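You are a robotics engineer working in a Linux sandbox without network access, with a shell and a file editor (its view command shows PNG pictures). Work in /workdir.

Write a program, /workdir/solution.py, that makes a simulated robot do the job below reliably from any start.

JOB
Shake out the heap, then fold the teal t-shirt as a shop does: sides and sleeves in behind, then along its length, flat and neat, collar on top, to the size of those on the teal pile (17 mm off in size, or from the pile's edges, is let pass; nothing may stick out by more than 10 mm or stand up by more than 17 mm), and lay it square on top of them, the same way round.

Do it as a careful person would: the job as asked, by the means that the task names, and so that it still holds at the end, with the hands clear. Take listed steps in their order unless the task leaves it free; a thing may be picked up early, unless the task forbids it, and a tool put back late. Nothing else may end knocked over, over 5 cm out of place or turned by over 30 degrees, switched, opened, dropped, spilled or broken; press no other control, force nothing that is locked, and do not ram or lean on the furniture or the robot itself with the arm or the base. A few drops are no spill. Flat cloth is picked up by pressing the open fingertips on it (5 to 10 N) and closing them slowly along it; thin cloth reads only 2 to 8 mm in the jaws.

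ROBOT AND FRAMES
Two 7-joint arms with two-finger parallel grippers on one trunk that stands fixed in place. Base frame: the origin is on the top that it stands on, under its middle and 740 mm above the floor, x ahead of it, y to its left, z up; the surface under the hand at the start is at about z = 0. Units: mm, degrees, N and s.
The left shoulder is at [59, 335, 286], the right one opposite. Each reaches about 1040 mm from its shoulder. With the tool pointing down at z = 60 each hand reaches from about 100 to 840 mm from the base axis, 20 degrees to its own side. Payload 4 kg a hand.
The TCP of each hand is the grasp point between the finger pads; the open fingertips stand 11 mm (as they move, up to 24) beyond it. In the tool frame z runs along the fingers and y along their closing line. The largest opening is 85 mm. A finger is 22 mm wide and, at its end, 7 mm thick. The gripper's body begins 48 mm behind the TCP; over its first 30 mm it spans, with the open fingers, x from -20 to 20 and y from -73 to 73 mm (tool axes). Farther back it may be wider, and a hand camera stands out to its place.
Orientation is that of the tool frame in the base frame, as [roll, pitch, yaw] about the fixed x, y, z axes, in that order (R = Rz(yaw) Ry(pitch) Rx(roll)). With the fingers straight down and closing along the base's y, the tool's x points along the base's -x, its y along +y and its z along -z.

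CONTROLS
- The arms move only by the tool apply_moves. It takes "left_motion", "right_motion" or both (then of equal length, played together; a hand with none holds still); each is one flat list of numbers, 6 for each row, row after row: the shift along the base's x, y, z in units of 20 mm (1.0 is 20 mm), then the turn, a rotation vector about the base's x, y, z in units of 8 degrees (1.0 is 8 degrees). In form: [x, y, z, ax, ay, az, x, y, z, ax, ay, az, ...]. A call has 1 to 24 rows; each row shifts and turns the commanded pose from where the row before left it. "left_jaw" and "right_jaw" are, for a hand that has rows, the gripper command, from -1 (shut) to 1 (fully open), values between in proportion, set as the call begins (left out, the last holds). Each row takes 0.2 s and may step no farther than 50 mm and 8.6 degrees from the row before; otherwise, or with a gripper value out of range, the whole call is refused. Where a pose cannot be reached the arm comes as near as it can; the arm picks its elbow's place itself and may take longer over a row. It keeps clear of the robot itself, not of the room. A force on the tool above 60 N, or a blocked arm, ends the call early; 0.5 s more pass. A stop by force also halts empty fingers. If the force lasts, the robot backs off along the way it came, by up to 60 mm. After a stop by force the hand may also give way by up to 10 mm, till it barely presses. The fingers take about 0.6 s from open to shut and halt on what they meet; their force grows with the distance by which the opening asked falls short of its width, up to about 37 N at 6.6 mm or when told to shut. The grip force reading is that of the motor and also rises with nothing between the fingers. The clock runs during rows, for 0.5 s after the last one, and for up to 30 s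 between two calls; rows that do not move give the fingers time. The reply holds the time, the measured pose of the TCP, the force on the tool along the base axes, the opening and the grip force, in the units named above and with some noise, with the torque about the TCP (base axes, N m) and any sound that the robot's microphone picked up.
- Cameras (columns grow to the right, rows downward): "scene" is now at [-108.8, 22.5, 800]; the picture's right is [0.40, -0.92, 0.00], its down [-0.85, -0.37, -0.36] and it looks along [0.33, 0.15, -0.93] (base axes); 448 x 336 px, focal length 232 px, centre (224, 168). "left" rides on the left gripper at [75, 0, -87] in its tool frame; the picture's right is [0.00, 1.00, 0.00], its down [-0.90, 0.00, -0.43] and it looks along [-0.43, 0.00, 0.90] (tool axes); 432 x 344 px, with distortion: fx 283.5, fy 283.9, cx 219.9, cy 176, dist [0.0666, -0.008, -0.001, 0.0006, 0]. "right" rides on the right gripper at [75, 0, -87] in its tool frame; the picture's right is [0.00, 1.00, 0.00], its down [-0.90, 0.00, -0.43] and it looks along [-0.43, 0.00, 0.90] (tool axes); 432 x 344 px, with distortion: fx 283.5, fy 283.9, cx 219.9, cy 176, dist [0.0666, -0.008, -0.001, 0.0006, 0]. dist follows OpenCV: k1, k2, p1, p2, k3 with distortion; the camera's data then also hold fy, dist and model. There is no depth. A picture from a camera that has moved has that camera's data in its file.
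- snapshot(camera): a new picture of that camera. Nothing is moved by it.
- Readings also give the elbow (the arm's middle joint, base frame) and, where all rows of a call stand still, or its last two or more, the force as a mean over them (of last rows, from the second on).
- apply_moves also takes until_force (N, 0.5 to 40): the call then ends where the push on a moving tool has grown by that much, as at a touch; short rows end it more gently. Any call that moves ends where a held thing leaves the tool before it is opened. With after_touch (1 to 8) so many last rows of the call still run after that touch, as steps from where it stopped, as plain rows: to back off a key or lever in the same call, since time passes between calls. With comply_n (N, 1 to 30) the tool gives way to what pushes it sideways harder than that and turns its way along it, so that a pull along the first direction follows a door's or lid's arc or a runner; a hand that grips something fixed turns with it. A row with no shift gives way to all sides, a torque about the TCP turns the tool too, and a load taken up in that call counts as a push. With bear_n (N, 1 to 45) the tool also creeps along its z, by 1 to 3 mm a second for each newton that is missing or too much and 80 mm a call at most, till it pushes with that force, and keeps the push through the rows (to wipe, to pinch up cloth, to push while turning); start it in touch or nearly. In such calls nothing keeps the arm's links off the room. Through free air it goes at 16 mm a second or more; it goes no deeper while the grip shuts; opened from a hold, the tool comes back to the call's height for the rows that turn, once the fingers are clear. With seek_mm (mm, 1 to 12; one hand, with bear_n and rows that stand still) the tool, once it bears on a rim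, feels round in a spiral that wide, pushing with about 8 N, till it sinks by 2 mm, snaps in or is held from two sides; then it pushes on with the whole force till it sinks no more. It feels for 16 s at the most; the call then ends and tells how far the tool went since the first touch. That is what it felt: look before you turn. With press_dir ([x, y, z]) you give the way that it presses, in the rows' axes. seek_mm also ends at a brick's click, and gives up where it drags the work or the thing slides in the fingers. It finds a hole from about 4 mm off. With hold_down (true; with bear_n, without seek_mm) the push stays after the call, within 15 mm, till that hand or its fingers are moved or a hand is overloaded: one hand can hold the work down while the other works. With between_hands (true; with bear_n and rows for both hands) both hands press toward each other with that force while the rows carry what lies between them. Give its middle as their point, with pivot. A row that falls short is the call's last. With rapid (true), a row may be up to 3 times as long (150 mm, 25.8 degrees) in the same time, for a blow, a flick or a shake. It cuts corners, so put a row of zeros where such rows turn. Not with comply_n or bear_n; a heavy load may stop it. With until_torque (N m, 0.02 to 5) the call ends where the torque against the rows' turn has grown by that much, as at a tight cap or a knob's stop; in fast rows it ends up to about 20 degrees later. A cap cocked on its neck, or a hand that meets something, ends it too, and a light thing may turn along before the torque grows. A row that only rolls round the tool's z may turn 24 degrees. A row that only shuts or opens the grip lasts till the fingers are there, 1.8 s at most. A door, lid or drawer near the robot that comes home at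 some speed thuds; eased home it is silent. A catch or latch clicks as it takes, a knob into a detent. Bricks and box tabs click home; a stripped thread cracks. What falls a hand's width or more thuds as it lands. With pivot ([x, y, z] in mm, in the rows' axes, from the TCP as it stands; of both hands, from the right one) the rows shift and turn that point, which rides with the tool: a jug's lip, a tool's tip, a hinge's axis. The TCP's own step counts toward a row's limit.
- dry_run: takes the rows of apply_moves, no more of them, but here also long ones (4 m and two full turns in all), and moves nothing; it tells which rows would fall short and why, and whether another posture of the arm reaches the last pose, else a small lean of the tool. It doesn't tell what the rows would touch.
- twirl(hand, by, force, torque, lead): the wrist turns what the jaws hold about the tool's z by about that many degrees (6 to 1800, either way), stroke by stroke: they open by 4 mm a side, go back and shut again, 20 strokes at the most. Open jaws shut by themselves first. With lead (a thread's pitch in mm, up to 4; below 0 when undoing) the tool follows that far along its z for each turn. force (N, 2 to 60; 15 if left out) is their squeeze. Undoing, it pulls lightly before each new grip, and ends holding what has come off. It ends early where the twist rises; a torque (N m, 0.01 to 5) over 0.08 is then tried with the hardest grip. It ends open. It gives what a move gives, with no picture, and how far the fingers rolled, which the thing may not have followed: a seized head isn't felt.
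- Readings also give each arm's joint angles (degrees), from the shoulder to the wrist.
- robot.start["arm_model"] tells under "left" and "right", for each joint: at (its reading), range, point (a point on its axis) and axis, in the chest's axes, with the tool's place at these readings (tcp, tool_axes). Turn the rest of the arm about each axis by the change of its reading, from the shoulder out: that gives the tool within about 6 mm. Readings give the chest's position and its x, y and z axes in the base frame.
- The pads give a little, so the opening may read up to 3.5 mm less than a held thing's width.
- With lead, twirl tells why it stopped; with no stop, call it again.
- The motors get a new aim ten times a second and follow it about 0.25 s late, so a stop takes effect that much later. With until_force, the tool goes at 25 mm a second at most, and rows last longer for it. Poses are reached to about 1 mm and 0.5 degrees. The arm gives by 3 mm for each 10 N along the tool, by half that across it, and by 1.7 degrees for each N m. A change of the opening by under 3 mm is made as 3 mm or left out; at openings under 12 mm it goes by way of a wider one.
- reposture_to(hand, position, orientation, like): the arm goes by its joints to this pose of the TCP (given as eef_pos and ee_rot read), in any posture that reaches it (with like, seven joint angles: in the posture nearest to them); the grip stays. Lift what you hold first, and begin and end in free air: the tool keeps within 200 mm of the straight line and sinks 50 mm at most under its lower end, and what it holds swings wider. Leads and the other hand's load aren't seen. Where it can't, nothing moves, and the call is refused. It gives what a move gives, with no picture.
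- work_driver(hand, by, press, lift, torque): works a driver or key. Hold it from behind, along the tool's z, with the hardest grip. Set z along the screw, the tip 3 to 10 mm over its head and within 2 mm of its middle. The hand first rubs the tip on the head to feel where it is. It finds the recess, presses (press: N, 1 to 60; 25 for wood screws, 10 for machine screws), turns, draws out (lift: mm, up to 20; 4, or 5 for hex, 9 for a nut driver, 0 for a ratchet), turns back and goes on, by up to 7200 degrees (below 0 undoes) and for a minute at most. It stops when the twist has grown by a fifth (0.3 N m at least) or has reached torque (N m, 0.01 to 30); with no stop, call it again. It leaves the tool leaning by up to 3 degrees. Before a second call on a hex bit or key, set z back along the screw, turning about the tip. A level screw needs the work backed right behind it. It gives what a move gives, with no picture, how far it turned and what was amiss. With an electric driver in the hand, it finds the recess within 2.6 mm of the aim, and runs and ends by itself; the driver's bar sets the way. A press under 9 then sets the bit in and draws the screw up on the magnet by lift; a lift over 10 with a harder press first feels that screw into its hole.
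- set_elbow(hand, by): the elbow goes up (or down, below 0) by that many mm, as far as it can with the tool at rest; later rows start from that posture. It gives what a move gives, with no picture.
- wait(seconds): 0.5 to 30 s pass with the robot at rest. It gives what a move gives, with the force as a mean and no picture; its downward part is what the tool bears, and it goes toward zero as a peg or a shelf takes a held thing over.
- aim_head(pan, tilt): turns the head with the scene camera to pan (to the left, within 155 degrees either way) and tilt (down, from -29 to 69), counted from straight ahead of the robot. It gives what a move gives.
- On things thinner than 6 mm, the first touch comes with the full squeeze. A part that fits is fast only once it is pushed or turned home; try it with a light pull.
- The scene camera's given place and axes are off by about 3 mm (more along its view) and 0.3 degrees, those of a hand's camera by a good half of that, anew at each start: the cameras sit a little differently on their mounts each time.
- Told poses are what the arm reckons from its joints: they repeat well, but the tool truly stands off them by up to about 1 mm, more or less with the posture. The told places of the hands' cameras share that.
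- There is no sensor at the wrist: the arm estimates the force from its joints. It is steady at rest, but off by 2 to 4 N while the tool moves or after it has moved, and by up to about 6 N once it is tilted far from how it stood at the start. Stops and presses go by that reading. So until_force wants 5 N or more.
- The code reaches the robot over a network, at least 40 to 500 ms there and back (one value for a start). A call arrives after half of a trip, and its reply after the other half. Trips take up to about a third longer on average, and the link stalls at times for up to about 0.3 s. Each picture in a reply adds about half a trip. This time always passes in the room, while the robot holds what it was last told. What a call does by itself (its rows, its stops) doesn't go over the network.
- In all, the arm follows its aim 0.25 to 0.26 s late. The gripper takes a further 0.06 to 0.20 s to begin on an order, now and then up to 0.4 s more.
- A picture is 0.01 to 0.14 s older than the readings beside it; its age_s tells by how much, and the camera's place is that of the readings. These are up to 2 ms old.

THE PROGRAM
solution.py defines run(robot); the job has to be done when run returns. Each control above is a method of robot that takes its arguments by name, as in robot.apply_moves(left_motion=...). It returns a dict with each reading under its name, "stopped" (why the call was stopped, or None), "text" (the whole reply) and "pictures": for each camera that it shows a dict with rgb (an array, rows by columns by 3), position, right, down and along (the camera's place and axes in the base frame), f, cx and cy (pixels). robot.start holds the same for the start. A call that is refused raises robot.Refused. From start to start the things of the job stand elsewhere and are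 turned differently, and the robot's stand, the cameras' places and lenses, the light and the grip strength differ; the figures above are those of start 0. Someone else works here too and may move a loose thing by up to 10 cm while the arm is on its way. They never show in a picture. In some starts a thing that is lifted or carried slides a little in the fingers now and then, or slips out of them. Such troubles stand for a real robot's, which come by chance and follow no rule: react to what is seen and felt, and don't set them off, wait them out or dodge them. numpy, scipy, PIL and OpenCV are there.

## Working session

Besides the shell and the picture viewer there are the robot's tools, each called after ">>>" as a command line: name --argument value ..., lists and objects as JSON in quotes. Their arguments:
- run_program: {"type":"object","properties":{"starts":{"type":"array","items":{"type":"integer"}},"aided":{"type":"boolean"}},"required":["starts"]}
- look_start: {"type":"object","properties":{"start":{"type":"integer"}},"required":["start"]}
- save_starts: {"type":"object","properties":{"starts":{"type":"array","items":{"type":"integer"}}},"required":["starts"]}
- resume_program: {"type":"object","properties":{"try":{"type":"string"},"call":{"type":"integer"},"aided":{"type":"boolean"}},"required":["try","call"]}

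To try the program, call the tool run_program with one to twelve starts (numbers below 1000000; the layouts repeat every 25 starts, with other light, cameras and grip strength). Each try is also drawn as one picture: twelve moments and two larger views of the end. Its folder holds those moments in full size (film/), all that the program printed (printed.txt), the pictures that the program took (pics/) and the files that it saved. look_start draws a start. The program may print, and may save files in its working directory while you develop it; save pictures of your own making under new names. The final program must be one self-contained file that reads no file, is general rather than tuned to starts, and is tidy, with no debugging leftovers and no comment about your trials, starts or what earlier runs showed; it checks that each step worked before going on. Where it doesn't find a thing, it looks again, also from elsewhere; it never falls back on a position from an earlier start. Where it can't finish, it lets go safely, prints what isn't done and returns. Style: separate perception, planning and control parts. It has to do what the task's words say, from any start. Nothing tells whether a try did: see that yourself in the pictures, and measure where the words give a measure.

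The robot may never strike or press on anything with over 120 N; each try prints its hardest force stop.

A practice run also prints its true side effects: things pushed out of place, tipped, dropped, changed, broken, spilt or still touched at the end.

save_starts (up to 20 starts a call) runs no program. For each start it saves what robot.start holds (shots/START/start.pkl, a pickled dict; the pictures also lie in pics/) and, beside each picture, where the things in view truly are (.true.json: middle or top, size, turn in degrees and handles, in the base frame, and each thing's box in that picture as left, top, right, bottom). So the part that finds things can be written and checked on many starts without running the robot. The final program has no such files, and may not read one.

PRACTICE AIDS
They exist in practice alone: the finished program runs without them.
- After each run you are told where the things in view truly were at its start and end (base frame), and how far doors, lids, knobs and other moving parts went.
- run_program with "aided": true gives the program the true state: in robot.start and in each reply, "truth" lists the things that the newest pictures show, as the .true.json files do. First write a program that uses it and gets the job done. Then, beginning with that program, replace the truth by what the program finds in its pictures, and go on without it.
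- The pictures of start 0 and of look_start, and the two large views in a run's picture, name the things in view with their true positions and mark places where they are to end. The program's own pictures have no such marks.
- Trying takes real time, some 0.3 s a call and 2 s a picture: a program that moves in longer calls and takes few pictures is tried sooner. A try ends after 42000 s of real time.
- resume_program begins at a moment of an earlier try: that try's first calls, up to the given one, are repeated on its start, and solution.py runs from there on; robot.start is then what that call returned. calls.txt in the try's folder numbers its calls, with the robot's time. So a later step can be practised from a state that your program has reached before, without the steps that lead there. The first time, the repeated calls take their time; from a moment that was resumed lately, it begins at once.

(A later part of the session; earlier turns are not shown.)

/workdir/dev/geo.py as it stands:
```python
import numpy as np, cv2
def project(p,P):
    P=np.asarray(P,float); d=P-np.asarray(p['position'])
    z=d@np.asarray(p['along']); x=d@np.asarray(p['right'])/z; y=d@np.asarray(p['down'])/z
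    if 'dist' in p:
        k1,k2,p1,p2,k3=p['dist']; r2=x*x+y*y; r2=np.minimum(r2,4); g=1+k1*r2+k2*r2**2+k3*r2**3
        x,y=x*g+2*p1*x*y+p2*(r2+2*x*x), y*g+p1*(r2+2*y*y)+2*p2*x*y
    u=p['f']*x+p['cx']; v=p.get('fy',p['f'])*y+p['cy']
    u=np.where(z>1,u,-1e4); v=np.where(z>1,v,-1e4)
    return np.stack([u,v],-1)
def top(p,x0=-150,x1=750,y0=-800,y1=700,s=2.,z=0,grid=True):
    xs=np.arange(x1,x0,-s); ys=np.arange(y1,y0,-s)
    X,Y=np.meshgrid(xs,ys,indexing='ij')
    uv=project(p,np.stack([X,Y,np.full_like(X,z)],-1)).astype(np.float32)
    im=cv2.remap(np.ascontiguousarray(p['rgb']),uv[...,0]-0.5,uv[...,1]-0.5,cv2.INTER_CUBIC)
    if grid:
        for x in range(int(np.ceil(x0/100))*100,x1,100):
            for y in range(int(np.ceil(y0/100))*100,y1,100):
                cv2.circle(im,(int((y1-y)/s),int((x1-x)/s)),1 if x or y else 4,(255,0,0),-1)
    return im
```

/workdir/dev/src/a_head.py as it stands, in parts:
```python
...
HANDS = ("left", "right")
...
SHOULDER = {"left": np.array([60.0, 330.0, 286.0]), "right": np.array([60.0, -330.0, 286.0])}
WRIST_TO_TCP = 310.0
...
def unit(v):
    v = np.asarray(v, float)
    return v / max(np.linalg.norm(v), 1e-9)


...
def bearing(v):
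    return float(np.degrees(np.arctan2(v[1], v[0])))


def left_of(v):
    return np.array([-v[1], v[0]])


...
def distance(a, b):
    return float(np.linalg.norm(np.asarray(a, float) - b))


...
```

View /tmp/m.png

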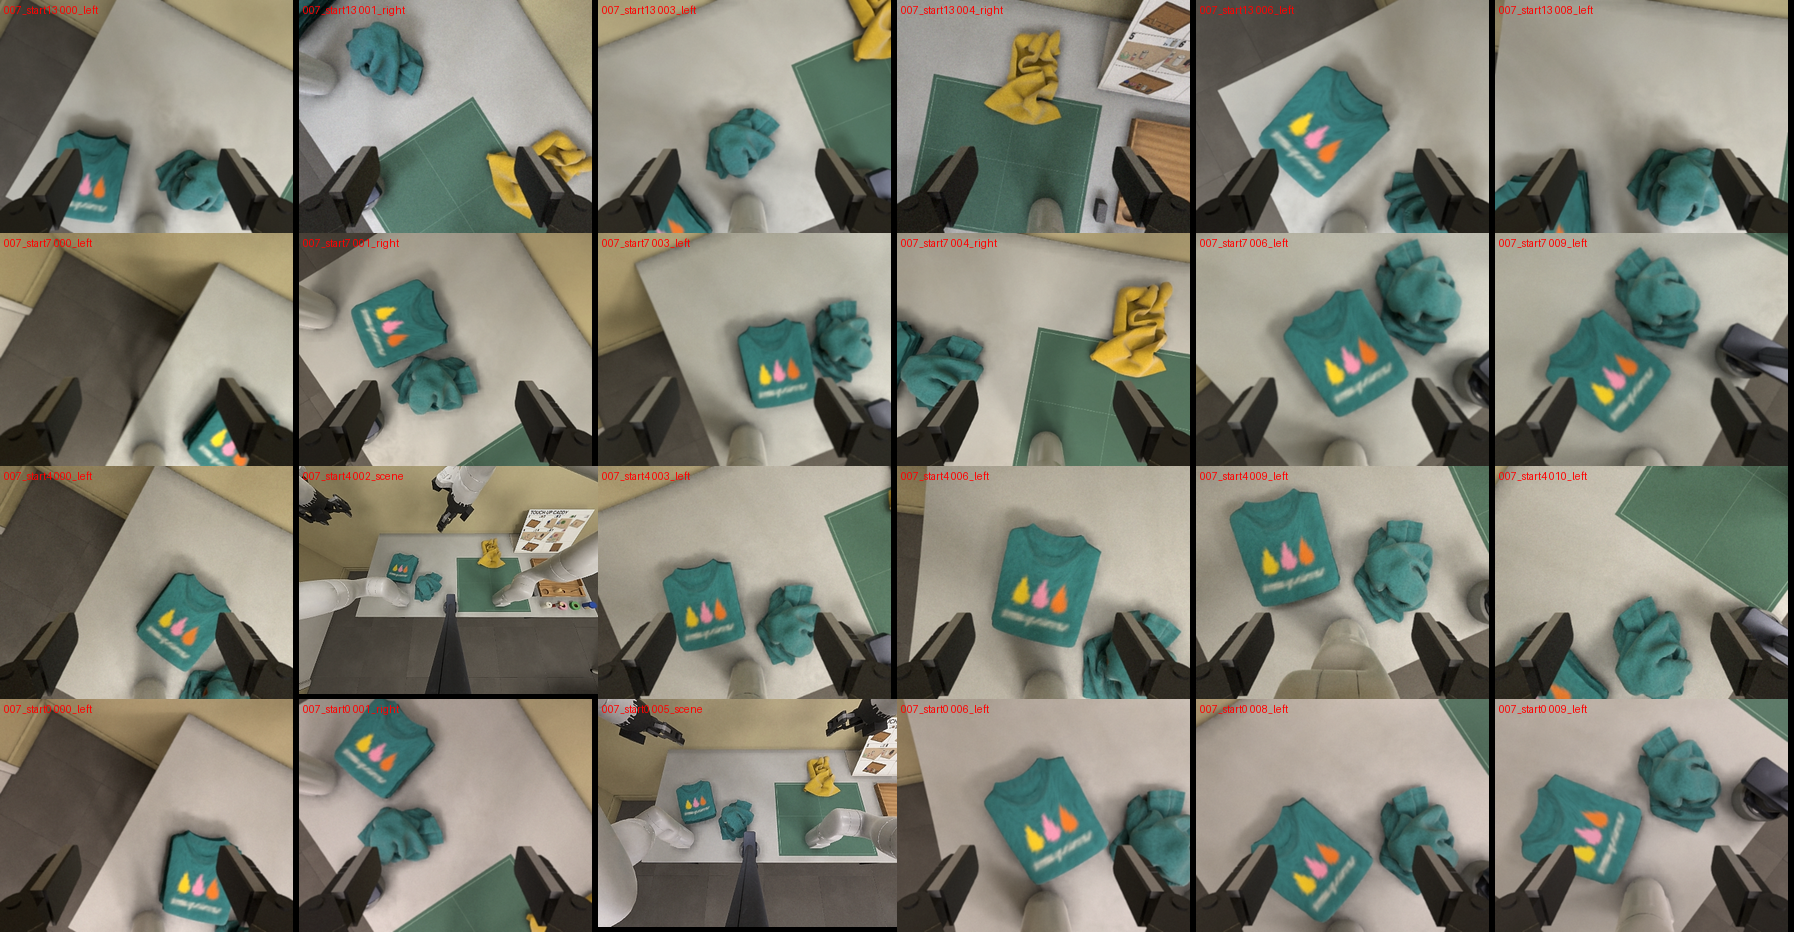

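```bash
cd /workdir; cat > /tmp/c.py <<'E'
import sys;sys.path.insert(0,'dev')
from geo import *
import pickle,json,glob
def at(p,P,r=3):
    u,v=project(p,np.array(P,float)).astype(int); 
    if not(r<=u<p['rgb'].shape[1]-r and r<=v<p['rgb'].shape[0]-r): return np.full(3,np.nan)
    return p['rgb'][v-r:v+r+1,u-r:u+r+1].reshape(-1,3).mean(0)
for i in (0,1,3,4,6,7,10,12,13,14):
    T=json.load(open(f'shots/{i}/pics/000_scene.true.json'))['things']
    h=[t for t in T if t['name']=='teal t-shirt'][0]['centre']; du=([t['centre'] for t in T if t['name']=='yellow duster']+[[440,-270,20]])[0]
    for f in ('001_right','010_left'):
        p=pickle.load(open(f'runs/007_start{i}/snap_{f}.pkl','rb'))['pic']
        w=at(p,[420,h[1]-30,0],4); o=[]
        for n,q in(('tee',h),('mat',[350,du[1]+230,0]),('wall',[650,h[1],30])):
            c=at(p,q)/w; o.append(f"{n} G={c[1]:.2f} r/g={c[0]/c[1]:.2f} b/g={c[2]/c[1]:.2f}")
        print(i,f,w.round(),' | '.join(o))
p=pickle.load(open(f'runs/007_start4/snap_006_left.pkl','rb'))['pic']; w=p['rgb'][40:60,200:220].reshape(-1,3).mean(0)
for u,v in((222,185),(253,195),(284,201),(250,130)): c=p['rgb'][v-2:v+3,u-2:u+3].reshape(-1,3).mean(0)/w; print(c.round(2),(c/c[1]).round(2))
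E
python3 /tmp/c.py
```

```text
0 001_right [176. 164. 155.] tee G=0.61 r/g=0.52 b/g=1.03 | mat G=0.63 r/g=0.71 b/g=0.89 | wall G=0.85 r/g=1.07 b/g=0.81
0 010_left [190. 178. 168.] tee G=0.59 r/g=0.52 b/g=1.02 | mat G=0.66 r/g=0.71 b/g=0.89 | wall G=nan r/g=nan b/g=nan
1 001_right [152. 144. 147.] tee G=0.67 r/g=0.51 b/g=1.06 | mat G=0.62 r/g=0.71 b/g=0.90 | wall G=0.96 r/g=1.05 b/g=0.82
1 010_left [175. 172. 167.] tee G=0.63 r/g=0.51 b/g=1.05 | mat G=0.59 r/g=0.71 b/g=0.89 | wall G=nan r/g=nan b/g=nan
3 001_right [173. 167. 153.] tee G=0.50 r/g=0.53 b/g=1.01 | mat G=0.66 r/g=0.71 b/g=0.89 | wall G=nan r/g=nan b/g=nan
3 010_left [195. 192. 178.] tee G=0.62 r/g=0.52 b/g=1.03 | mat G=0.64 r/g=0.71 b/g=0.89 | wall G=0.83 r/g=1.07 b/g=0.80
4 001_right [145. 142. 130.] tee G=0.63 r/g=0.50 b/g=1.04 | mat G=1.10 r/g=1.00 b/g=1.01 | wall G=0.91 r/g=1.07 b/g=0.80
4 010_left [179. 173. 158.] tee G=0.66 r/g=0.52 b/g=1.04 | mat G=1.07 r/g=0.99 b/g=1.02 | wall G=nan r/g=nan b/g=nan
6 001_right [162. 162. 160.] tee G=0.72 r/g=0.52 b/g=1.08 | mat G=0.63 r/g=0.71 b/g=0.90 | wall G=nan r/g=nan b/g=nan
6 010_left [160. 157. 154.] tee G=0.65 r/g=0.51 b/g=1.04 | mat G=0.61 r/g=0.71 b/g=0.90 | wall G=0.87 r/g=1.04 b/g=0.82
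7 001_right [141. 136. 125.] tee G=0.51 r/g=0.50 b/g=1.00 | mat G=0.58 r/g=0.70 b/g=0.89 | wall G=0.90 r/g=1.08 b/g=0.79
7 010_left [143. 141. 131.] tee G=0.61 r/g=0.51 b/g=1.01 | mat G=0.54 r/g=0.70 b/g=0.88 | wall G=nan r/g=nan b/g=nan
10 001_right [160. 151. 141.] tee G=0.63 r/g=0.51 b/g=1.03 | mat G=0.64 r/g=0.71 b/g=0.90 | wall G=0.92 r/g=1.06 b/g=0.83
10 010_left [172. 169. 158.] tee G=0.58 r/g=0.51 b/g=1.02 | mat G=0.64 r/g=0.70 b/g=0.89 | wall G=nan r/g=nan b/g=nan
12 001_right [156. 151. 148.] tee G=0.58 r/g=0.51 b/g=1.04 | mat G=0.63 r/g=0.71 b/g=0.89 | wall G=0.88 r/g=1.07 b/g=0.80
12 010_left [119. 115. 113.] tee G=0.60 r/g=0.49 b/g=1.04 | mat G=0.64 r/g=0.70 b/g=0.89 | wall G=nan r/g=nan b/g=nan
13 001_right [163. 162. 158.] tee G=0.59 r/g=0.54 b/g=1.06 | mat G=0.63 r/g=0.71 b/g=0.90 | wall G=nan r/g=nan b/g=nan
13 010_left [163. 160. 150.] tee G=0.67 r/g=0.51 b/g=1.05 | mat G=0.61 r/g=0.71 b/g=0.89 | wall G=0.88 r/g=1.06 b/g=0.82
14 001_right [139. 141. 135.] tee G=0.65 r/g=0.51 b/g=1.05 | mat G=0.63 r/g=0.69 b/g=0.89 | wall G=nan r/g=nan b/g=nan
14 010_left [156. 156. 148.] tee G=0.68 r/g=0.51 b/g=1.05 | mat G=0.59 r/g=0.70 b/g=0.89 | wall G=0.90 r/g=1.06 b/g=0.80
[0.7  0.73 0.83] [0.97 1.   1.14]
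[0.44 0.72 0.73] [0.61 1.   1.02]
[0.86 0.89 0.92] [0.97 1.   1.03]
[0.3  0.64 0.68] [0.46 1.   1.05]
```

```bash
cd /workdir; cat > dev/src/b_see.py <<'E'


# --------------------------------------------------------------------------
# Perception
# --------------------------------------------------------------------------

CELL = 2.0
MAP_ORIGIN = np.array([-60.0, -720.0])
MAP_SHAPE = (390, 770)
MAP_XY = MAP_ORIGIN + CELL * np.stack(np.indices(MAP_SHAPE), axis=-1)
TEAL_LEVEL = 0.33


def disc(radius):
    size = 2 * int(round(radius / CELL)) + 1
    return cv2.getStructuringElement(cv2.MORPH_ELLIPSE, (size, size))


def grown(mask, by):
    operation = cv2.dilate if by > 0 else cv2.erode
    return operation(mask.astype(np.uint8), disc(abs(by))) > 0


def cells(xy):
    index = np.round((np.asarray(xy) - MAP_ORIGIN) / CELL).astype(int)
    return tuple(np.clip(index[..., k], 0, MAP_SHAPE[k] - 1) for k in (0, 1))


def area_of(mask):
    return float(mask.sum()) * CELL ** 2


def polygon_mask(corners):
    mask = np.zeros(MAP_SHAPE, np.uint8)
    cv2.fillPoly(mask, [np.round((np.asarray(corners) - MAP_ORIGIN) / CELL).astype(np.int32)[:, ::-1]], 1)
    return mask > 0


def largest_part(mask):
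    labels, count = ndimage.label(mask)
    if count == 0:
        return mask
    return labels == 1 + np.argmax(np.bincount(labels.ravel())[1:])


def tip_length(opening):
    """How far the fingertips stand beyond the TCP."""
    link = 57.0
    return 24.0 - 0.93 * (link - np.sqrt(link ** 2 - (opening / 2.0 - 5.0) ** 2))


class View:
    """One picture, white-balanced on the table, with the robot masked out."""

    def __init__(self, picture, camera, state):
        self.place = np.array(picture["position"], float)
        self.axes = np.array([picture["right"], picture["down"], picture["along"]], float)
        self.lens = np.array([[picture["f"], 0, picture["cx"] - 0.5],
                              [0, picture.get("fy", picture["f"]), picture["cy"] - 0.5], [0, 0, 1]])
        self.distortion = np.array(picture.get("dist", np.zeros(5)), float)
        self.camera = camera
        raw = np.asarray(picture["rgb"], np.float32)
        self.hidden = self.robot_mask(raw.shape[:2], state)
        self.rgb = raw / self.white(raw)
        red, green, blue = np.moveaxis(cv2.GaussianBlur(self.rgb, (0, 0), 0.7), -1, 0)
        green = green + 0.02
        self.teal = (blue - red) / green
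        self.red, self.blue, self.bright = red / green, blue / green, green

    def white(self, raw):
        pixels = cv2.blur(raw, (5, 5))[~self.hidden][::5] + 1.0
        red, blue = pixels[:, 0] / pixels[:, 1], pixels[:, 2] / pixels[:, 1]
        grey = pixels[(abs(red - 1.04) < 0.1) & (abs(blue - 0.95) < 0.11) & (pixels[:, 1] > 60)]
        if len(grey) < 200:
            return np.array([1.04, 1.0, 0.95], np.float32) * 1.5 * np.median(pixels[:, 1])
        blue = grey[:, 2] / grey[:, 1]
        grey = grey[blue > np.percentile(blue, 75) - 0.05]
        return np.median(grey[grey[:, 1] >= np.median(grey[:, 1])], axis=0)

    def project(self, points):
        x, y, depth = np.moveaxis((np.asarray(points, float) - self.place) @ self.axes.T, -1, 0)
        ahead = depth > 5.0
        x, y = x / np.maximum(depth, 5.0), y / np.maximum(depth, 5.0)
        k1, k2, p1, p2, k3 = self.distortion
        r2 = np.minimum(x * x + y * y, 3.0)
        scale = 1 + r2 * (k1 + r2 * (k2 + r2 * k3))
        u = x * scale + 2 * p1 * x * y + p2 * (r2 + 2 * x * x)
        v = y * scale + 2 * p2 * x * y + p1 * (r2 + 2 * y * y)
        pixels = np.stack([u, v], axis=-1) * self.lens.diagonal()[:2] + self.lens[:2, 2]
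        return np.where(ahead[..., None], np.clip(pixels, -3000, 3000), -3000.0)

    def rays(self, pixels):
        flat = cv2.undistortPoints(np.array(pixels, float).reshape(-1, 1, 2), self.lens, self.distortion)[:, 0]
        return np.c_[flat, np.ones(len(flat))] @ self.axes

    def at_height(self, pixels, z):
        rays = self.rays(pixels)
        return self.place[:2] + rays[:, :2] * (z - self.place[2]) / rays[:, 2:]

    def robot_mask(self, shape, state):
        mask = np.zeros(shape, np.uint8)
        links = [([0, 0, 0], [0, 0, 10], 52), ([0, 0, 0], [-10, 0, 330], 46), ([-10, 0, 330], [-100, 0, 650], 28)]
        for hand in HANDS:
            tcp = np.array(state[hand + "_eef_pos"], float)
            turn = Rotation.from_euler("xyz", state[hand + "_ee_rot"], degrees=True)
            wrist, elbow = tcp + turn.apply([0, 0, -WRIST_TO_TCP]), state[hand + "_elbow"]
            links += [(SHOULDER[hand] * [1, 1, 0], SHOULDER[hand], 50), (SHOULDER[hand], elbow, 62)]
            if hand != self.camera:
                links += [(elbow, wrist, 58), (wrist, tcp + turn.apply([0, 0, -50]), 90)]
                continue
            opening = state[hand + "_grip_width"]
            inner, tip = opening / 2.0 - 2.0, tip_length(opening) + 2.0
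            outline = [(13, inner, tip), (13, inner + 12, tip), (20, inner + 26, tip - 38),
                       (13, inner, tip - 42), (21, inner + 36, -48), (21, inner - 8, -48)]
            for side in (-1, 1):
                corners = [(sign * x, side * y, z) for x, y, z in outline for sign in (-1, 1)]
                pixels = self.project(tcp + turn.apply(corners)).astype(np.int32)
                cv2.fillConvexPoly(mask, cv2.convexHull(pixels), 1)
        for start, end, radius in links:
            balls = np.linspace(start, end, 16)
            depths = (balls - self.place) @ self.axes[2]
            for pixel, depth in zip(self.project(balls), depths):
                if depth > radius:
                    cv2.circle(mask, (int(pixel[0]), int(pixel[1])), int(self.lens[0, 0] * radius / depth), 1, -1)
        return mask > 0

    def on_plane(self, z, *layers):
        """Maps layers of the picture onto a level plane; the first result tells what is seen."""
        pixels = self.project(np.dstack([MAP_XY, np.full(MAP_SHAPE, z)])).astype(np.float32)
        maps = [cv2.remap(layer.astype(np.float32), pixels, None, cv2.INTER_LINEAR)
                for layer in (~self.hidden,) + layers]
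        return [maps[0] > 0.99] + maps[1:]

    def print_drops(self):
        """The middles of the print's yellow, pink and orange drops: one triple for each print."""
        on_cloth = ndimage.binary_fill_holes(self.teal > TEAL_LEVEL) & (self.bright > 0.3)
        colours = [(self.red > 0.95) & (self.red < 1.35) & (self.blue < 0.55),
                   (self.red > 1.15) & (self.blue > 0.95), (self.red > 1.45) & (self.blue < 0.8)]
        found = []
        for colour in colours:
            count, _, stats, middles = cv2.connectedComponentsWithStats((colour & on_cloth).astype(np.uint8))
            found.append([middles[i] for i in range(1, count) if stats[i, cv2.CC_STAT_AREA] >= 25])
        return [np.array(three) for three in itertools.product(*found)
                if distance((three[0] + three[2]) / 2, three[1]) < 0.15 * distance(three[0], three[2]) < 20]


def teal_footprint(views, z=2.0):
    """What is teal on the table in every view that sees it, and what is seen at all."""
    seen_any, teal_all = np.zeros(MAP_SHAPE, bool), np.ones(MAP_SHAPE, bool)
    for view in views:
        seen, teal = view.on_plane(z, np.maximum(view.teal, ndimage.binary_fill_holes(view.teal > TEAL_LEVEL) * 0.34))
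        seen_any |= seen
        teal_all &= (teal > TEAL_LEVEL) | ~seen
    return seen_any & teal_all, seen_any


def teal_from_above(views, z):
    """What is teal at this height, each place taken from the view that is most nearly over it."""
    best, teal = np.full(MAP_SHAPE, np.inf), np.zeros(MAP_SHAPE, bool)
    for view in views:
        seen, level = view.on_plane(z, view.teal)
        off = np.linalg.norm(MAP_XY - view.place[:2], axis=-1) / (view.place[2] - z)
        better = seen & (off < best)
        best[better], teal[better] = off[better], level[better] > TEAL_LEVEL
    return teal, np.isfinite(best)


def clutter(views):
    """Where things of a warm colour lie, which the table, the mat and the shirts have not."""
    votes, looks = np.zeros(MAP_SHAPE), np.zeros(MAP_SHAPE)
    for view in views:
        warm = (view.blue < 0.62) & (view.red > 0.95) & ~ndimage.binary_fill_holes(view.teal > TEAL_LEVEL)
        seen, share = view.on_plane(15.0, warm)
        votes += seen * share
        looks += seen
    return grown(grown((votes > 0.5 * looks) & (looks > 0), -6), 6)


def wall_distance(views):
    """Where the table ends ahead of the robot."""
    found = []
    for view in views:
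        seen, blue = view.on_plane(0.0, view.blue)
        wall = seen & (blue < 0.88) & (blue > 0.62) & (abs(MAP_XY[..., 1]) < 400)
        step = ndimage.correlate1d(np.where(wall, 1.0, -1.0 * (seen & (blue > 0.88))), [-1] * 12 + [1] * 12, axis=0)
        step[MAP_XY[..., 0] < 520] = 0
        found += list(MAP_XY[step.argmax(axis=0), 0, 0][step.max(axis=0) >= 20])
    return float(np.median(found)) if len(found) > 30 else None


def outline_of(mask):
    """The outline of a part of the map, anticlockwise, with a point every CELL mm."""
    smooth = cv2.GaussianBlur(mask.astype(np.float32), (0, 0), 0.8) > 0.5
    contours, _ = cv2.findContours(smooth.astype(np.uint8), cv2.RETR_EXTERNAL, cv2.CHAIN_APPROX_NONE)
    points = MAP_ORIGIN + CELL * max(contours, key=len)[:, 0, ::-1]
    if cv2.contourArea(points.astype(np.float32), True) < 0:
        points = points[::-1]
    points = ndimage.gaussian_filter1d(np.vstack([points]), 1.0, axis=0, mode="wrap")
    closed = np.vstack([points, points[:1]])
    along = np.r_[0, np.cumsum(np.linalg.norm(np.diff(closed, axis=0), axis=1))]
    even = np.arange(0, along[-1], CELL)
    return np.c_[np.interp(even, along, closed[:, 0]), np.interp(even, along, closed[:, 1])]


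@dataclass
class Corner:
    index: int
    xy: np.ndarray
    inward: np.ndarray
    angle: float


def corners_of(outline, arm=24.0, bluntest=130.0):
    n = int(arm / CELL)
    back, ahead = np.roll(outline, n, axis=0) - outline, np.roll(outline, -n, axis=0) - outline
    angle = np.degrees(np.arctan2(back[:, 1], back[:, 0]) - np.arctan2(ahead[:, 1], ahead[:, 0])) % 360.0
    sharpest = angle == ndimage.minimum_filter1d(angle, 2 * n + 1, mode="wrap")
    return [Corner(i, outline[i], unit(unit(back[i]) + unit(ahead[i])), angle[i])
            for i in np.flatnonzero(sharpest & (angle < bluntest))]


@dataclass
class Oblong:
    """A folded shirt: `up` points to its collar."""
    middle: np.ndarray
    up: np.ndarray
    width: float
    length: float
    top: float

    def point(self, along, across):
        return self.middle + along * self.up + across * left_of(self.up)

    def mask(self, margin=0.0):
        a, b = self.length / 2 + margin, self.width / 2 + margin
        return polygon_mask([self.point(a, b), self.point(-a, b), self.point(-a, -b), self.point(a, -b)])


def crossing(views, pixels):
    """The point nearest to the rays through these pixels."""
    matrix, vector = np.zeros((3, 3)), np.zeros(3)
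    for view, pixel in zip(views, pixels):
        ray = unit(view.rays([pixel])[0])
        across = np.eye(3) - np.outer(ray, ray)
        matrix += across
        vector += across @ view.place
    return np.linalg.solve(matrix, vector)


def raised_print(views):
    """The drops of the print that lies highest, from pairs of views; None if there is none."""
    sights = [(view, drops) for view in views for drops in view.print_drops()]
    found = []
    for (a, in_a), (b, in_b) in itertools.combinations(sights, 2):
        if distance(a.place[:2], b.place[:2]) > 80:
            points = np.array([crossing((a, b), pair) for pair in zip(in_a, in_b)])
            if max(abs(a.project(points) - in_a).max(), abs(b.project(points) - in_b).max()) < 5:
                found.append(points)
    if not found:
        return None
    highest = max(points[:, 2].mean() for points in found)
    return np.mean([points for points in found if points[:, 2].mean() > highest - 20], axis=0)


def fit_oblong(mask, inside, up, top):
    """Fits the oblong with straight sides and a straight foot that holds the point `inside`."""
    def reach(start, direction):
        steps = np.arange(0.0, 260.0, 1.0)
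        return steps[np.argmin(np.r_[mask[cells(start + steps[:-1, None] * direction)], False])]

    for _ in range(3):
        left = left_of(up)
        stations = np.arange(-60.0, 61.0, 6.0)
        feet = np.array([reach(inside + s * left, -up) for s in stations])
        ahead = np.array([reach(inside + s * left, up) for s in np.arange(-70.0, 71.0, 4.0)])
        foot, head = np.median(feet), np.percentile(ahead, 90)
        stations = np.arange(20.0 - foot, head - 40.0, 5.0)
        sides = [np.array([reach(inside + s * up, sign * left) for s in stations]) for sign in (1, -1)]
        slopes = [sign * np.median((side[12:] - side[:-12]) / 60.0) for sign, side in zip((1, -1), sides)]
        on_left, on_right = np.median(sides[0]), np.median(sides[1])
        inside = inside + up * (head - foot) / 2 + left * (on_left - on_right) / 2
        up = unit(up + np.mean(slopes) * left)
    return Oblong(inside, up, on_left + on_right, head + foot, top)


def pile_in(view, drops):
    """The top shirt of the pile, from a view straight down on it and its print's drops."""
    top = float(drops[:, 2].mean())
    seen, teal = view.on_plane(top - 4.0, view.teal)
    mask = ndimage.binary_fill_holes(seen & (teal > TEAL_LEVEL))
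    return fit_oblong(mask, drops[1, :2], left_of(unit(drops[2, :2] - drops[0, :2])), top)
E
cat > dev/tl.py <<'E'
import sys,glob,pickle,json,time
src=''.join(open(f).read() for f in sorted(glob.glob('/workdir/dev/src/*.py')))
exec(compile(src,'src','exec'))
from PIL import Image,ImageDraw
np.set_printoptions(precision=1,suppress=True,linewidth=160)
def load(run,sel=None):
    fs=sorted(glob.glob(f'/workdir/runs/{run}/snap_*.pkl'))
    if sel is not None: fs=[fs[i] for i in sel]
    out=[]
    for f in fs:
        D=pickle.load(open(f,'rb')); v=View(D['pic'],D.get('cam') or f.split('_')[-1][:-4],D['state']); v.truth=D['truth']; v.state=D['state']; v.name=f.split('/')[-1][5:-4]; out.append(v)
    return out
def sheet(ims,c,path='/tmp/m.png'):
    ims=[Image.fromarray(i) if isinstance(i,np.ndarray) else i for i in ims]
    w=max(i.width for i in ims); h=max(i.height for i in ims); c=min(c,len(ims))
    W=Image.new('RGB',(w*c,h*((len(ims)+c-1)//c)))
    for i,m in enumerate(ims): W.paste(m,(w*(i%c),h*(i//c)))
    W.save(path)
class Canvas:
    def __init__(s,views,c,hx,hy,mm=1.5,z=2,label=''):
        s.c=np.array(c[:2],float); s.h=np.array([hx,hy]); s.mm=mm
        X,Y=np.meshgrid(np.arange(c[0]+hx,c[0]-hx,-mm),np.arange(c[1]+hy,c[1]-hy,-mm),indexing='ij')
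        best=np.full(X.shape,np.inf); im=np.zeros(X.shape+(3,),np.float32)
        for v in views:
            px=v.project(np.dstack([X,Y,np.full(X.shape,z)])).astype(np.float32)
            seen=cv2.remap((~v.hidden).astype(np.float32),px,None,cv2.INTER_LINEAR)>.99
            off=np.hypot(X-v.place[0],Y-v.place[1])/(v.place[2]-z); b=seen&(off<best); best[b]=off[b]
            im[b]=cv2.remap(v.rgb.astype(np.float32),px,None,cv2.INTER_CUBIC)[b]
        s.im=np.clip(im*215,0,255).astype(np.uint8); cv2.putText(s.im,label,(3,12),0,.4,(255,0,0),1)
    def px(s,p): q=(s.c+s.h-np.asarray(p)[...,:2])/s.mm; return np.round(q[...,::-1]).astype(np.int32)
    def line(s,P,col=(255,0,0),closed=False): cv2.polylines(s.im,[s.px(np.array(P))],closed,col,1)
    def dot(s,p,col=(255,255,0),r=2): cv2.circle(s.im,tuple(int(v) for v in s.px(p)),r,col,-1)
    def box(s,o,col=(255,0,0)): s.line([o.point(a*o.length/2,b*o.width/2) for a,b in((1,1),(-1,1),(-1,-1),(1,-1))],col,True)
E
cat > /tmp/t.py <<'E'
exec(open('/workdir/dev/tl.py').read())
ims=[]
for i in (0,1,3,4,6,7,10,12,13,14):
    V=load(f'007_start{i}'); T=json.load(open(f'/workdir/shots/{i}/pics/000_scene.true.json'))['things']
    t=time.process_time(); S=[V[k] for k in(0,1,3,4)]
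    d0=raised_print(S); d=raised_print(V[6:8]+S); P=pile_in(V[6],d); tp=[t for t in T if t['name'].startswith('folded')][0]
    cl=clutter(S+[V[5]]); q=MAP_XY[cl&(MAP_XY[...,0]>250)]
    print(i,[len(v.print_drops()) for v in V],None if d0 is None else d0[1],d[1],'err',P.middle-tp['centre'][:2],round(bearing(P.up)-90-tp['yaw'],1),P.width,P.length,'wall',wall_distance(S),'clut',q[:,1].max(),f'{time.process_time()-t:.2f}')
    fp,_=teal_footprint(V[8:11]+S); m=largest_part(grown(grown(fp&~P.mask(8),-4),4)); o=outline_of(m)
    c=Canvas([V[9]],o.mean(0),170,180,1.,label=str(i)); c.line(o,closed=True); c.box(P,(0,0,255))
    for k in corners_of(o): c.dot(k.xy); c.line([k.xy,k.xy+20*k.inward],(255,255,0))
    ims.append(c.im)
sheet(ims,5)
E
python3 /tmp/t.py
```

```text
0 [0, 1, 1, 1, 0, 1, 1, 1, 1, 0, 0] [237.1 280.   58.7] [236.7 280.7  55.3] err [-1.3 -0.1] 0.5 176.0 215.5 wall 648.0 clut -306.0 0.37
1 [1, 0, 0, 0, 0, 0, 1, 0, 0, 0, 0] None [204.6 580.   52.1] err [-3.  -0.7] 1.5 177.5 218.5 wall 648.0 clut -106.0 0.31
3 [1, 0, 0, 0, 0, 0, 1, 0, 0, 1, 0] None [241.7 585.   53.4] err [-0.9 -2.1] 1.6 176.0 216.0 wall 652.0 clut -56.0 0.28
4 [1, 0, 0, 1, 0, 0, 1, 1, 1, 1, 0] [269.  358.9  55.8] [269.1 359.7  55.6] err [0.3 1. ] 1.4 178.0 218.0 wall 646.0 clut -210.0 0.34Traceback (most recent call last):
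  File "/tmp/t.py", line 6, in <module>
    d0=raised_print(S); d=raised_print(V[6:8]+S); P=pile_in(V[6],d); tp=[t for t in T if t['name'].startswith('folded')][0]
                                                    ~~~~~~~^^^^^^^^
  File "src", line 362, in pile_in
TypeError: 'NoneType' object is not subscriptable
```

View /tmp/m.png

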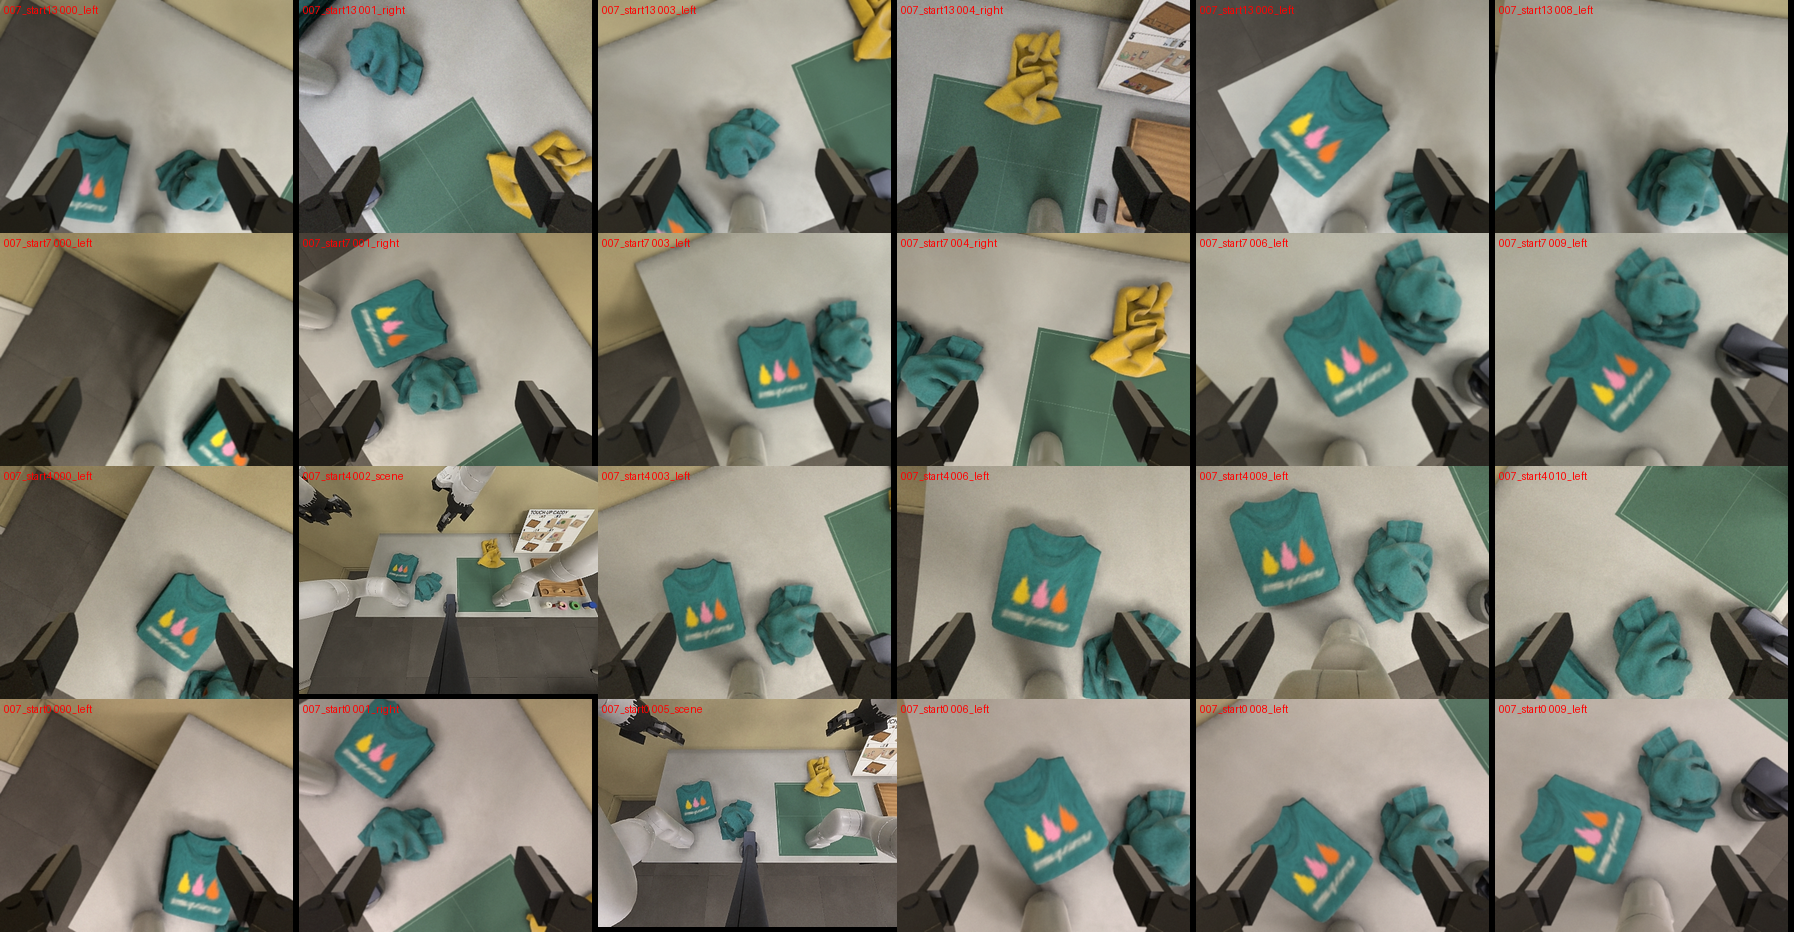

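```bash
cd /workdir; python3 - <<'E'
import re
p='dev/src/b_see.py'; s=open(p).read()
s=s.replace("""        self.red, self.blue, self.bright = red / green, blue / green, green
""","""        self.red, self.blue, self.bright = red / green, blue / green, green
        self.cloth = self.with_print((self.teal > TEAL_LEVEL) & ~self.hidden)

    def with_print(self, teal):
        \"\"\"Adds to the teal the patches of print that lie in it or on its edge.\"\"\"
        printed = (self.bright > 0.2) & ((self.red > 1.3) | (self.blue < 0.6) | (self.red > 1.15) & (self.blue > 0.95))
        patches, count = ndimage.label(ndimage.binary_dilation(printed & ~self.hidden, iterations=3))
        cloth = teal.copy()
        for label, box in enumerate(ndimage.find_objects(patches), 1):
            box = tuple(slice(max(side.start - 3, 0), side.stop + 3) for side in box)
            patch = patches[box] == label
            rim = ndimage.binary_dilation(patch, iterations=2) & ~patch & ~self.hidden[box]
            if rim.any() and teal[box][rim].mean() > 0.45:
                cloth[box] |= ndimage.binary_erosion(patch, iterations=2)
        cloth = cv2.morphologyEx(cloth.astype(np.uint8), cv2.MORPH_CLOSE, np.ones((3, 3), np.uint8))
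        return ndimage.binary_fill_holes(cloth)
""")
s=s.replace("on_cloth = ndimage.binary_fill_holes(self.teal > TEAL_LEVEL) & (self.bright > 0.3)","on_cloth = self.cloth & (self.bright > 0.3)")
s=s.replace("""view.on_plane(z, np.maximum(view.teal, ndimage.binary_fill_holes(view.teal > TEAL_LEVEL) * 0.34))
        seen_any |= seen
        teal_all &= (teal > TEAL_LEVEL) | ~seen""","""view.on_plane(z, view.cloth)
        seen_any |= seen
        teal_all &= (teal > 0.45) | ~seen""")
s=s.replace("seen, level = view.on_plane(z, view.teal)","seen, level = view.on_plane(z, view.cloth)").replace("level[better] > TEAL_LEVEL","level[better] > 0.45")
s=s.replace("& ~ndimage.binary_fill_holes(view.teal > TEAL_LEVEL)","& ~view.cloth")
s=s.replace("""    seen, teal = view.on_plane(top - 4.0, view.teal)
    mask = ndimage.binary_fill_holes(seen & (teal > TEAL_LEVEL))
""","""    mask, _ = teal_from_above([view], top - 4.0)
""")
open(p,'w').write(s)
E
sed -i 's/d=raised_print(V\[6:8\]+S);/d=raised_print(V[6:]+S+[V[2],V[5]]);\n    if d is None: print(i,"none",[len(v.print_drops()) for v in V]); continue\n   /' /tmp/t.py; python3 /tmp/t.py
```

```text
0 [1, 1, 1, 1, 0, 1, 1, 1, 1, 1, 0] [236.7 280.8  55.3] [236.5 280.7  55.5] err [-1.   0.1] 0.8 177.5 216.0 wall 648.0 clut -306.0 0.32
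1 [1, 0, 0, 0, 0, 0, 1, 1, 0, 0, 0] None [204.5 580.1  51.5] err [-2.7 -1.1] 1.5 180.0 220.5 wall 648.0 clut -106.0 0.25
3 [1, 0, 0, 0, 0, 0, 1, 1, 0, 1, 0] None [241.4 585.3  52.1] err [-0.5 -2. ] 1.2 177.5 219.0 wall 652.0 clut -56.0 0.24
4 [1, 1, 0, 1, 0, 0, 1, 1, 1, 1, 0] [268.3 359.1  53.7] [268.7 359.7  54.4] err [0.3 0.8] 0.8 178.0 219.0 wall 646.0 clut -210.0 0.26
6 [0, 0, 0, 0, 0, 0, 1, 1, 0, 0, 0] None [106.  562.2  36.5] err [-7.8  4.5] 1.3 204.0 250.5 wall 646.0 clut -104.0 0.25
7 [0, 1, 1, 1, 0, 1, 1, 1, 1, 1, 0] [214.2 176.9  54.1] [214.6 176.2  52.1] err [ 1.8 -0.7] 0.0 178.0 217.0 wall 646.0 clut -410.0 0.27
10 [1, 1, 0, 1, 0, 0, 1, 1, 1, 0, 0] [270.5 291.2  52.2] [270.4 291.3  54. ] err [-3.5  2.6] 0.6 178.5 219.5 wall 650.0 clut -308.0 0.26
12 [1, 1, 1, 1, 0, 1, 1, 1, 1, 1, 0] [265.4 316.5  61.7] [264.3 310.3  75.9] err [-4.2 -2.9] 1.8 162.5 199.5 wall 646.0 clut -306.0 0.28
13 none [0, 0, 0, 0, 0, 0, 1, 0, 0, 0, 0]
14 [1, 0, 0, 0, 0, 0, 1, 1, 0, 1, 0] None [206.5 580.4  50.9] err [-0.6 -0.6] 0.7 178.0 219.0 wall 646.0 clut -58.0 0.27
```

View /tmp/m.png

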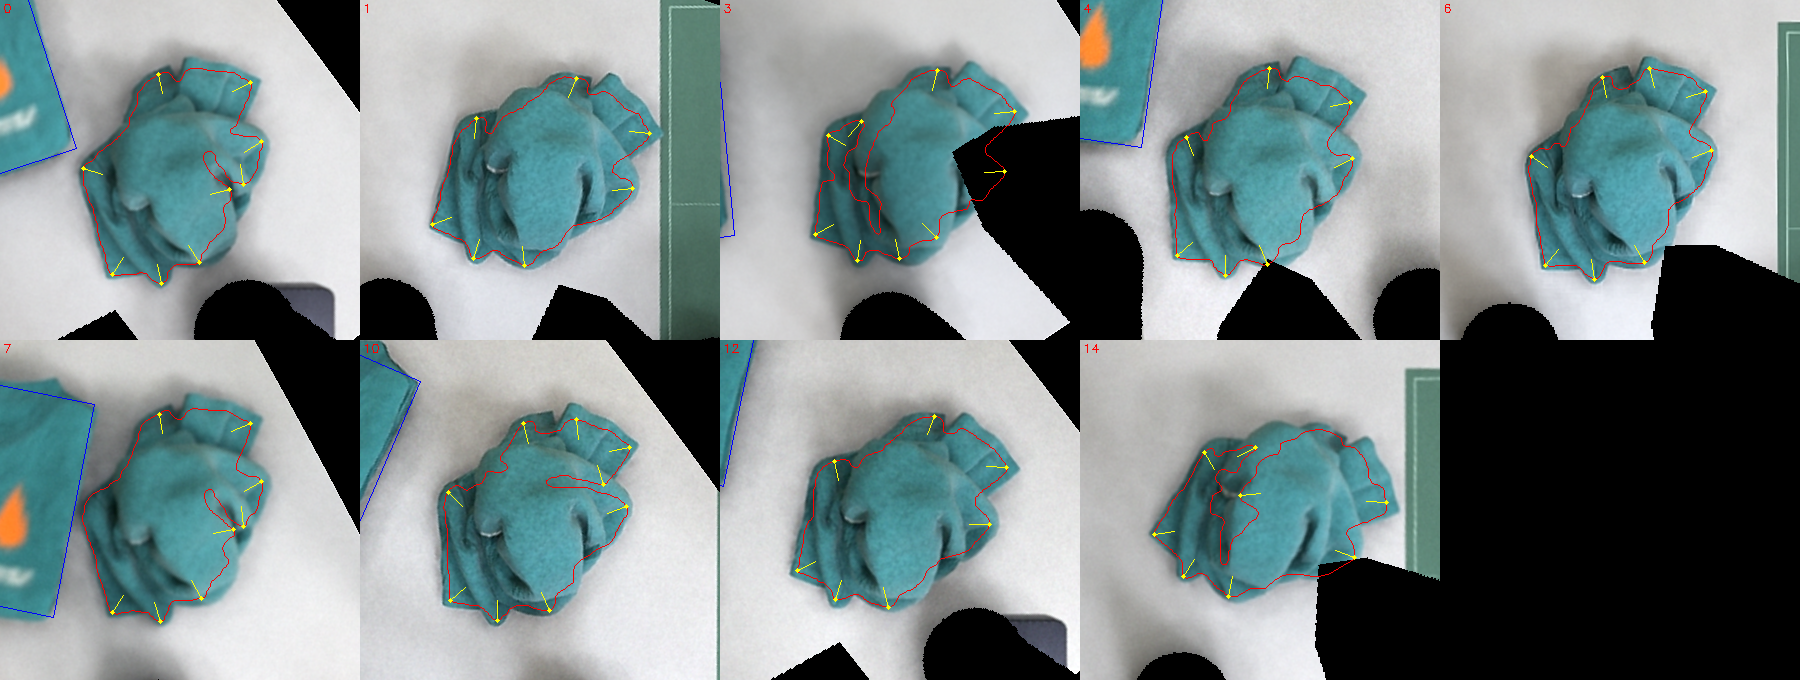

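```bash
cd /workdir; python3 - <<'E'
p='dev/src/b_see.py'; s=open(p).read()
s=s.replace("TEAL_LEVEL = 0.33\n","TEAL_ON_TABLE = 0.22\nTEAL_ON_GREEN = 0.34\n")
s=s.replace("""        self.cloth = self.with_print((self.teal > TEAL_LEVEL) & ~self.hidden)
""","""        self.cloth = self.with_print(self.teal_pixels())

    def teal_pixels(self):
        \"\"\"Next to the green mat the colour has to be clearer than next to the grey table.\"\"\"
        smooth = cv2.blur(self.teal, (5, 5))
        green = (smooth > 0.08) & (smooth < 0.27) & (cv2.blur(self.blue, (5, 5)) < 0.935) & (self.bright > 0.2)
        green = ndimage.binary_dilation(ndimage.binary_opening(green, np.ones((7, 7))), iterations=6)
        teal = (self.teal > np.where(green, TEAL_ON_GREEN, TEAL_ON_TABLE)) & ~self.hidden
        return teal & ndimage.binary_dilation(ndimage.binary_opening(smooth > TEAL_ON_GREEN), iterations=4)
""")
s=s.replace("""            count, _, stats, middles = cv2.connectedComponentsWithStats((colour & on_cloth).astype(np.uint8))
            found.append([middles[i] for i in range(1, count) if stats[i, cv2.CC_STAT_AREA] >= 25])
""","""            count, labels, stats, middles = cv2.connectedComponentsWithStats((colour & on_cloth).astype(np.uint8))
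            found.append([middles[i] for i in range(1, count)
                          if stats[i, cv2.CC_STAT_AREA] >= 25 and not cut_off[labels == i].any()])
""")
s=s.replace("""        found = []
        for colour in colours:""","""        cut_off = ndimage.binary_dilation(self.hidden, iterations=3, border_value=1)
        found = []
        for colour in colours:""")
open(p,'w').write(s)
E
python3 /tmp/t.py; cp /tmp/m.png /tmp/m1.png; cat > /tmp/t2.py <<'E'
exec(open('/workdir/dev/tl.py').read())
ims=[]
for run,sel in (('007_start0',[1,5,10]),('007_start3',[1,9]),('005_start2',[5]),('005_start5',[4]),('007_start14',[3])):
    for v in load(run,sel):
        im=np.clip(v.rgb*200,0,255).astype(np.uint8); e=v.cloth^ndimage.binary_erosion(v.cloth); im[e]=(255,0,0); im[v.hidden^ndimage.binary_erosion(v.hidden)]=(0,0,255); ims.append(im)
sheet(ims,4,'/tmp/m2.png')
sheet([Image.open('/tmp/m1.png').crop((0,0,1800,340)),Image.open('/tmp/m2.png').crop((0,0,1800,344)),Image.open('/tmp/m2.png').crop((0,344,1800,688))],1)
E
python3 /tmp/t2.py
```

```text
0 [0, 1, 1, 1, 0, 1, 1, 1, 1, 0, 0] [237.1 280.   58.7] [236.8 280.6  56.2] err [-0.8  0.2] 0.8 178.0 218.5 wall 648.0 clut -306.0 0.35
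1 none [0, 0, 0, 0, 0, 0, 1, 0, 0, 0, 0]
3 [1, 0, 0, 0, 0, 0, 1, 0, 0, 1, 0] None [241.4 585.2  52.5] err [-1.2 -2.1] 1.3 178.0 219.0 wall 652.0 clut -56.0 0.27
4 [1, 1, 0, 1, 0, 0, 1, 1, 0, 1, 0] [268.3 359.1  53.7] [268.7 359.7  54.7] err [-0.3  1.2] 1.3 180.0 220.0 wall 646.0 clut -210.0 0.33
6 none [0, 0, 0, 0, 0, 0, 1, 0, 0, 0, 0]
7 [0, 1, 1, 1, 0, 1, 1, 1, 1, 1, 0] [214.2 176.9  54.1] [214.6 176.2  52.1] err [  2.  -10.7] -25.1 206.0 232.0 wall 646.0 clut -410.0 0.31
10 [0, 1, 0, 1, 0, 0, 1, 1, 1, 0, 0] [270.8 292.9  45.3] [270.6 291.5  52.5] err [-3.2  1.2] 0.4 182.0 222.0 wall 650.0 clut -308.0 0.31
12 [0, 1, 1, 1, 0, 1, 1, 1, 0, 0, 0] [265.6 315.   66.6] [263.3 318.6  56.6] err [-3.8 -3. ] 1.2 179.5 219.0 wall 646.0 clut -306.0 0.33
13 none [0, 0, 0, 0, 0, 0, 1, 0, 0, 0, 0]
14 [0, 0, 0, 0, 0, 0, 1, 0, 0, 1, 0] None [206.8 580.7  51. ] err [-1. -1.] 0.3 180.0 219.0 wall 646.0 clut -58.0 0.32
```

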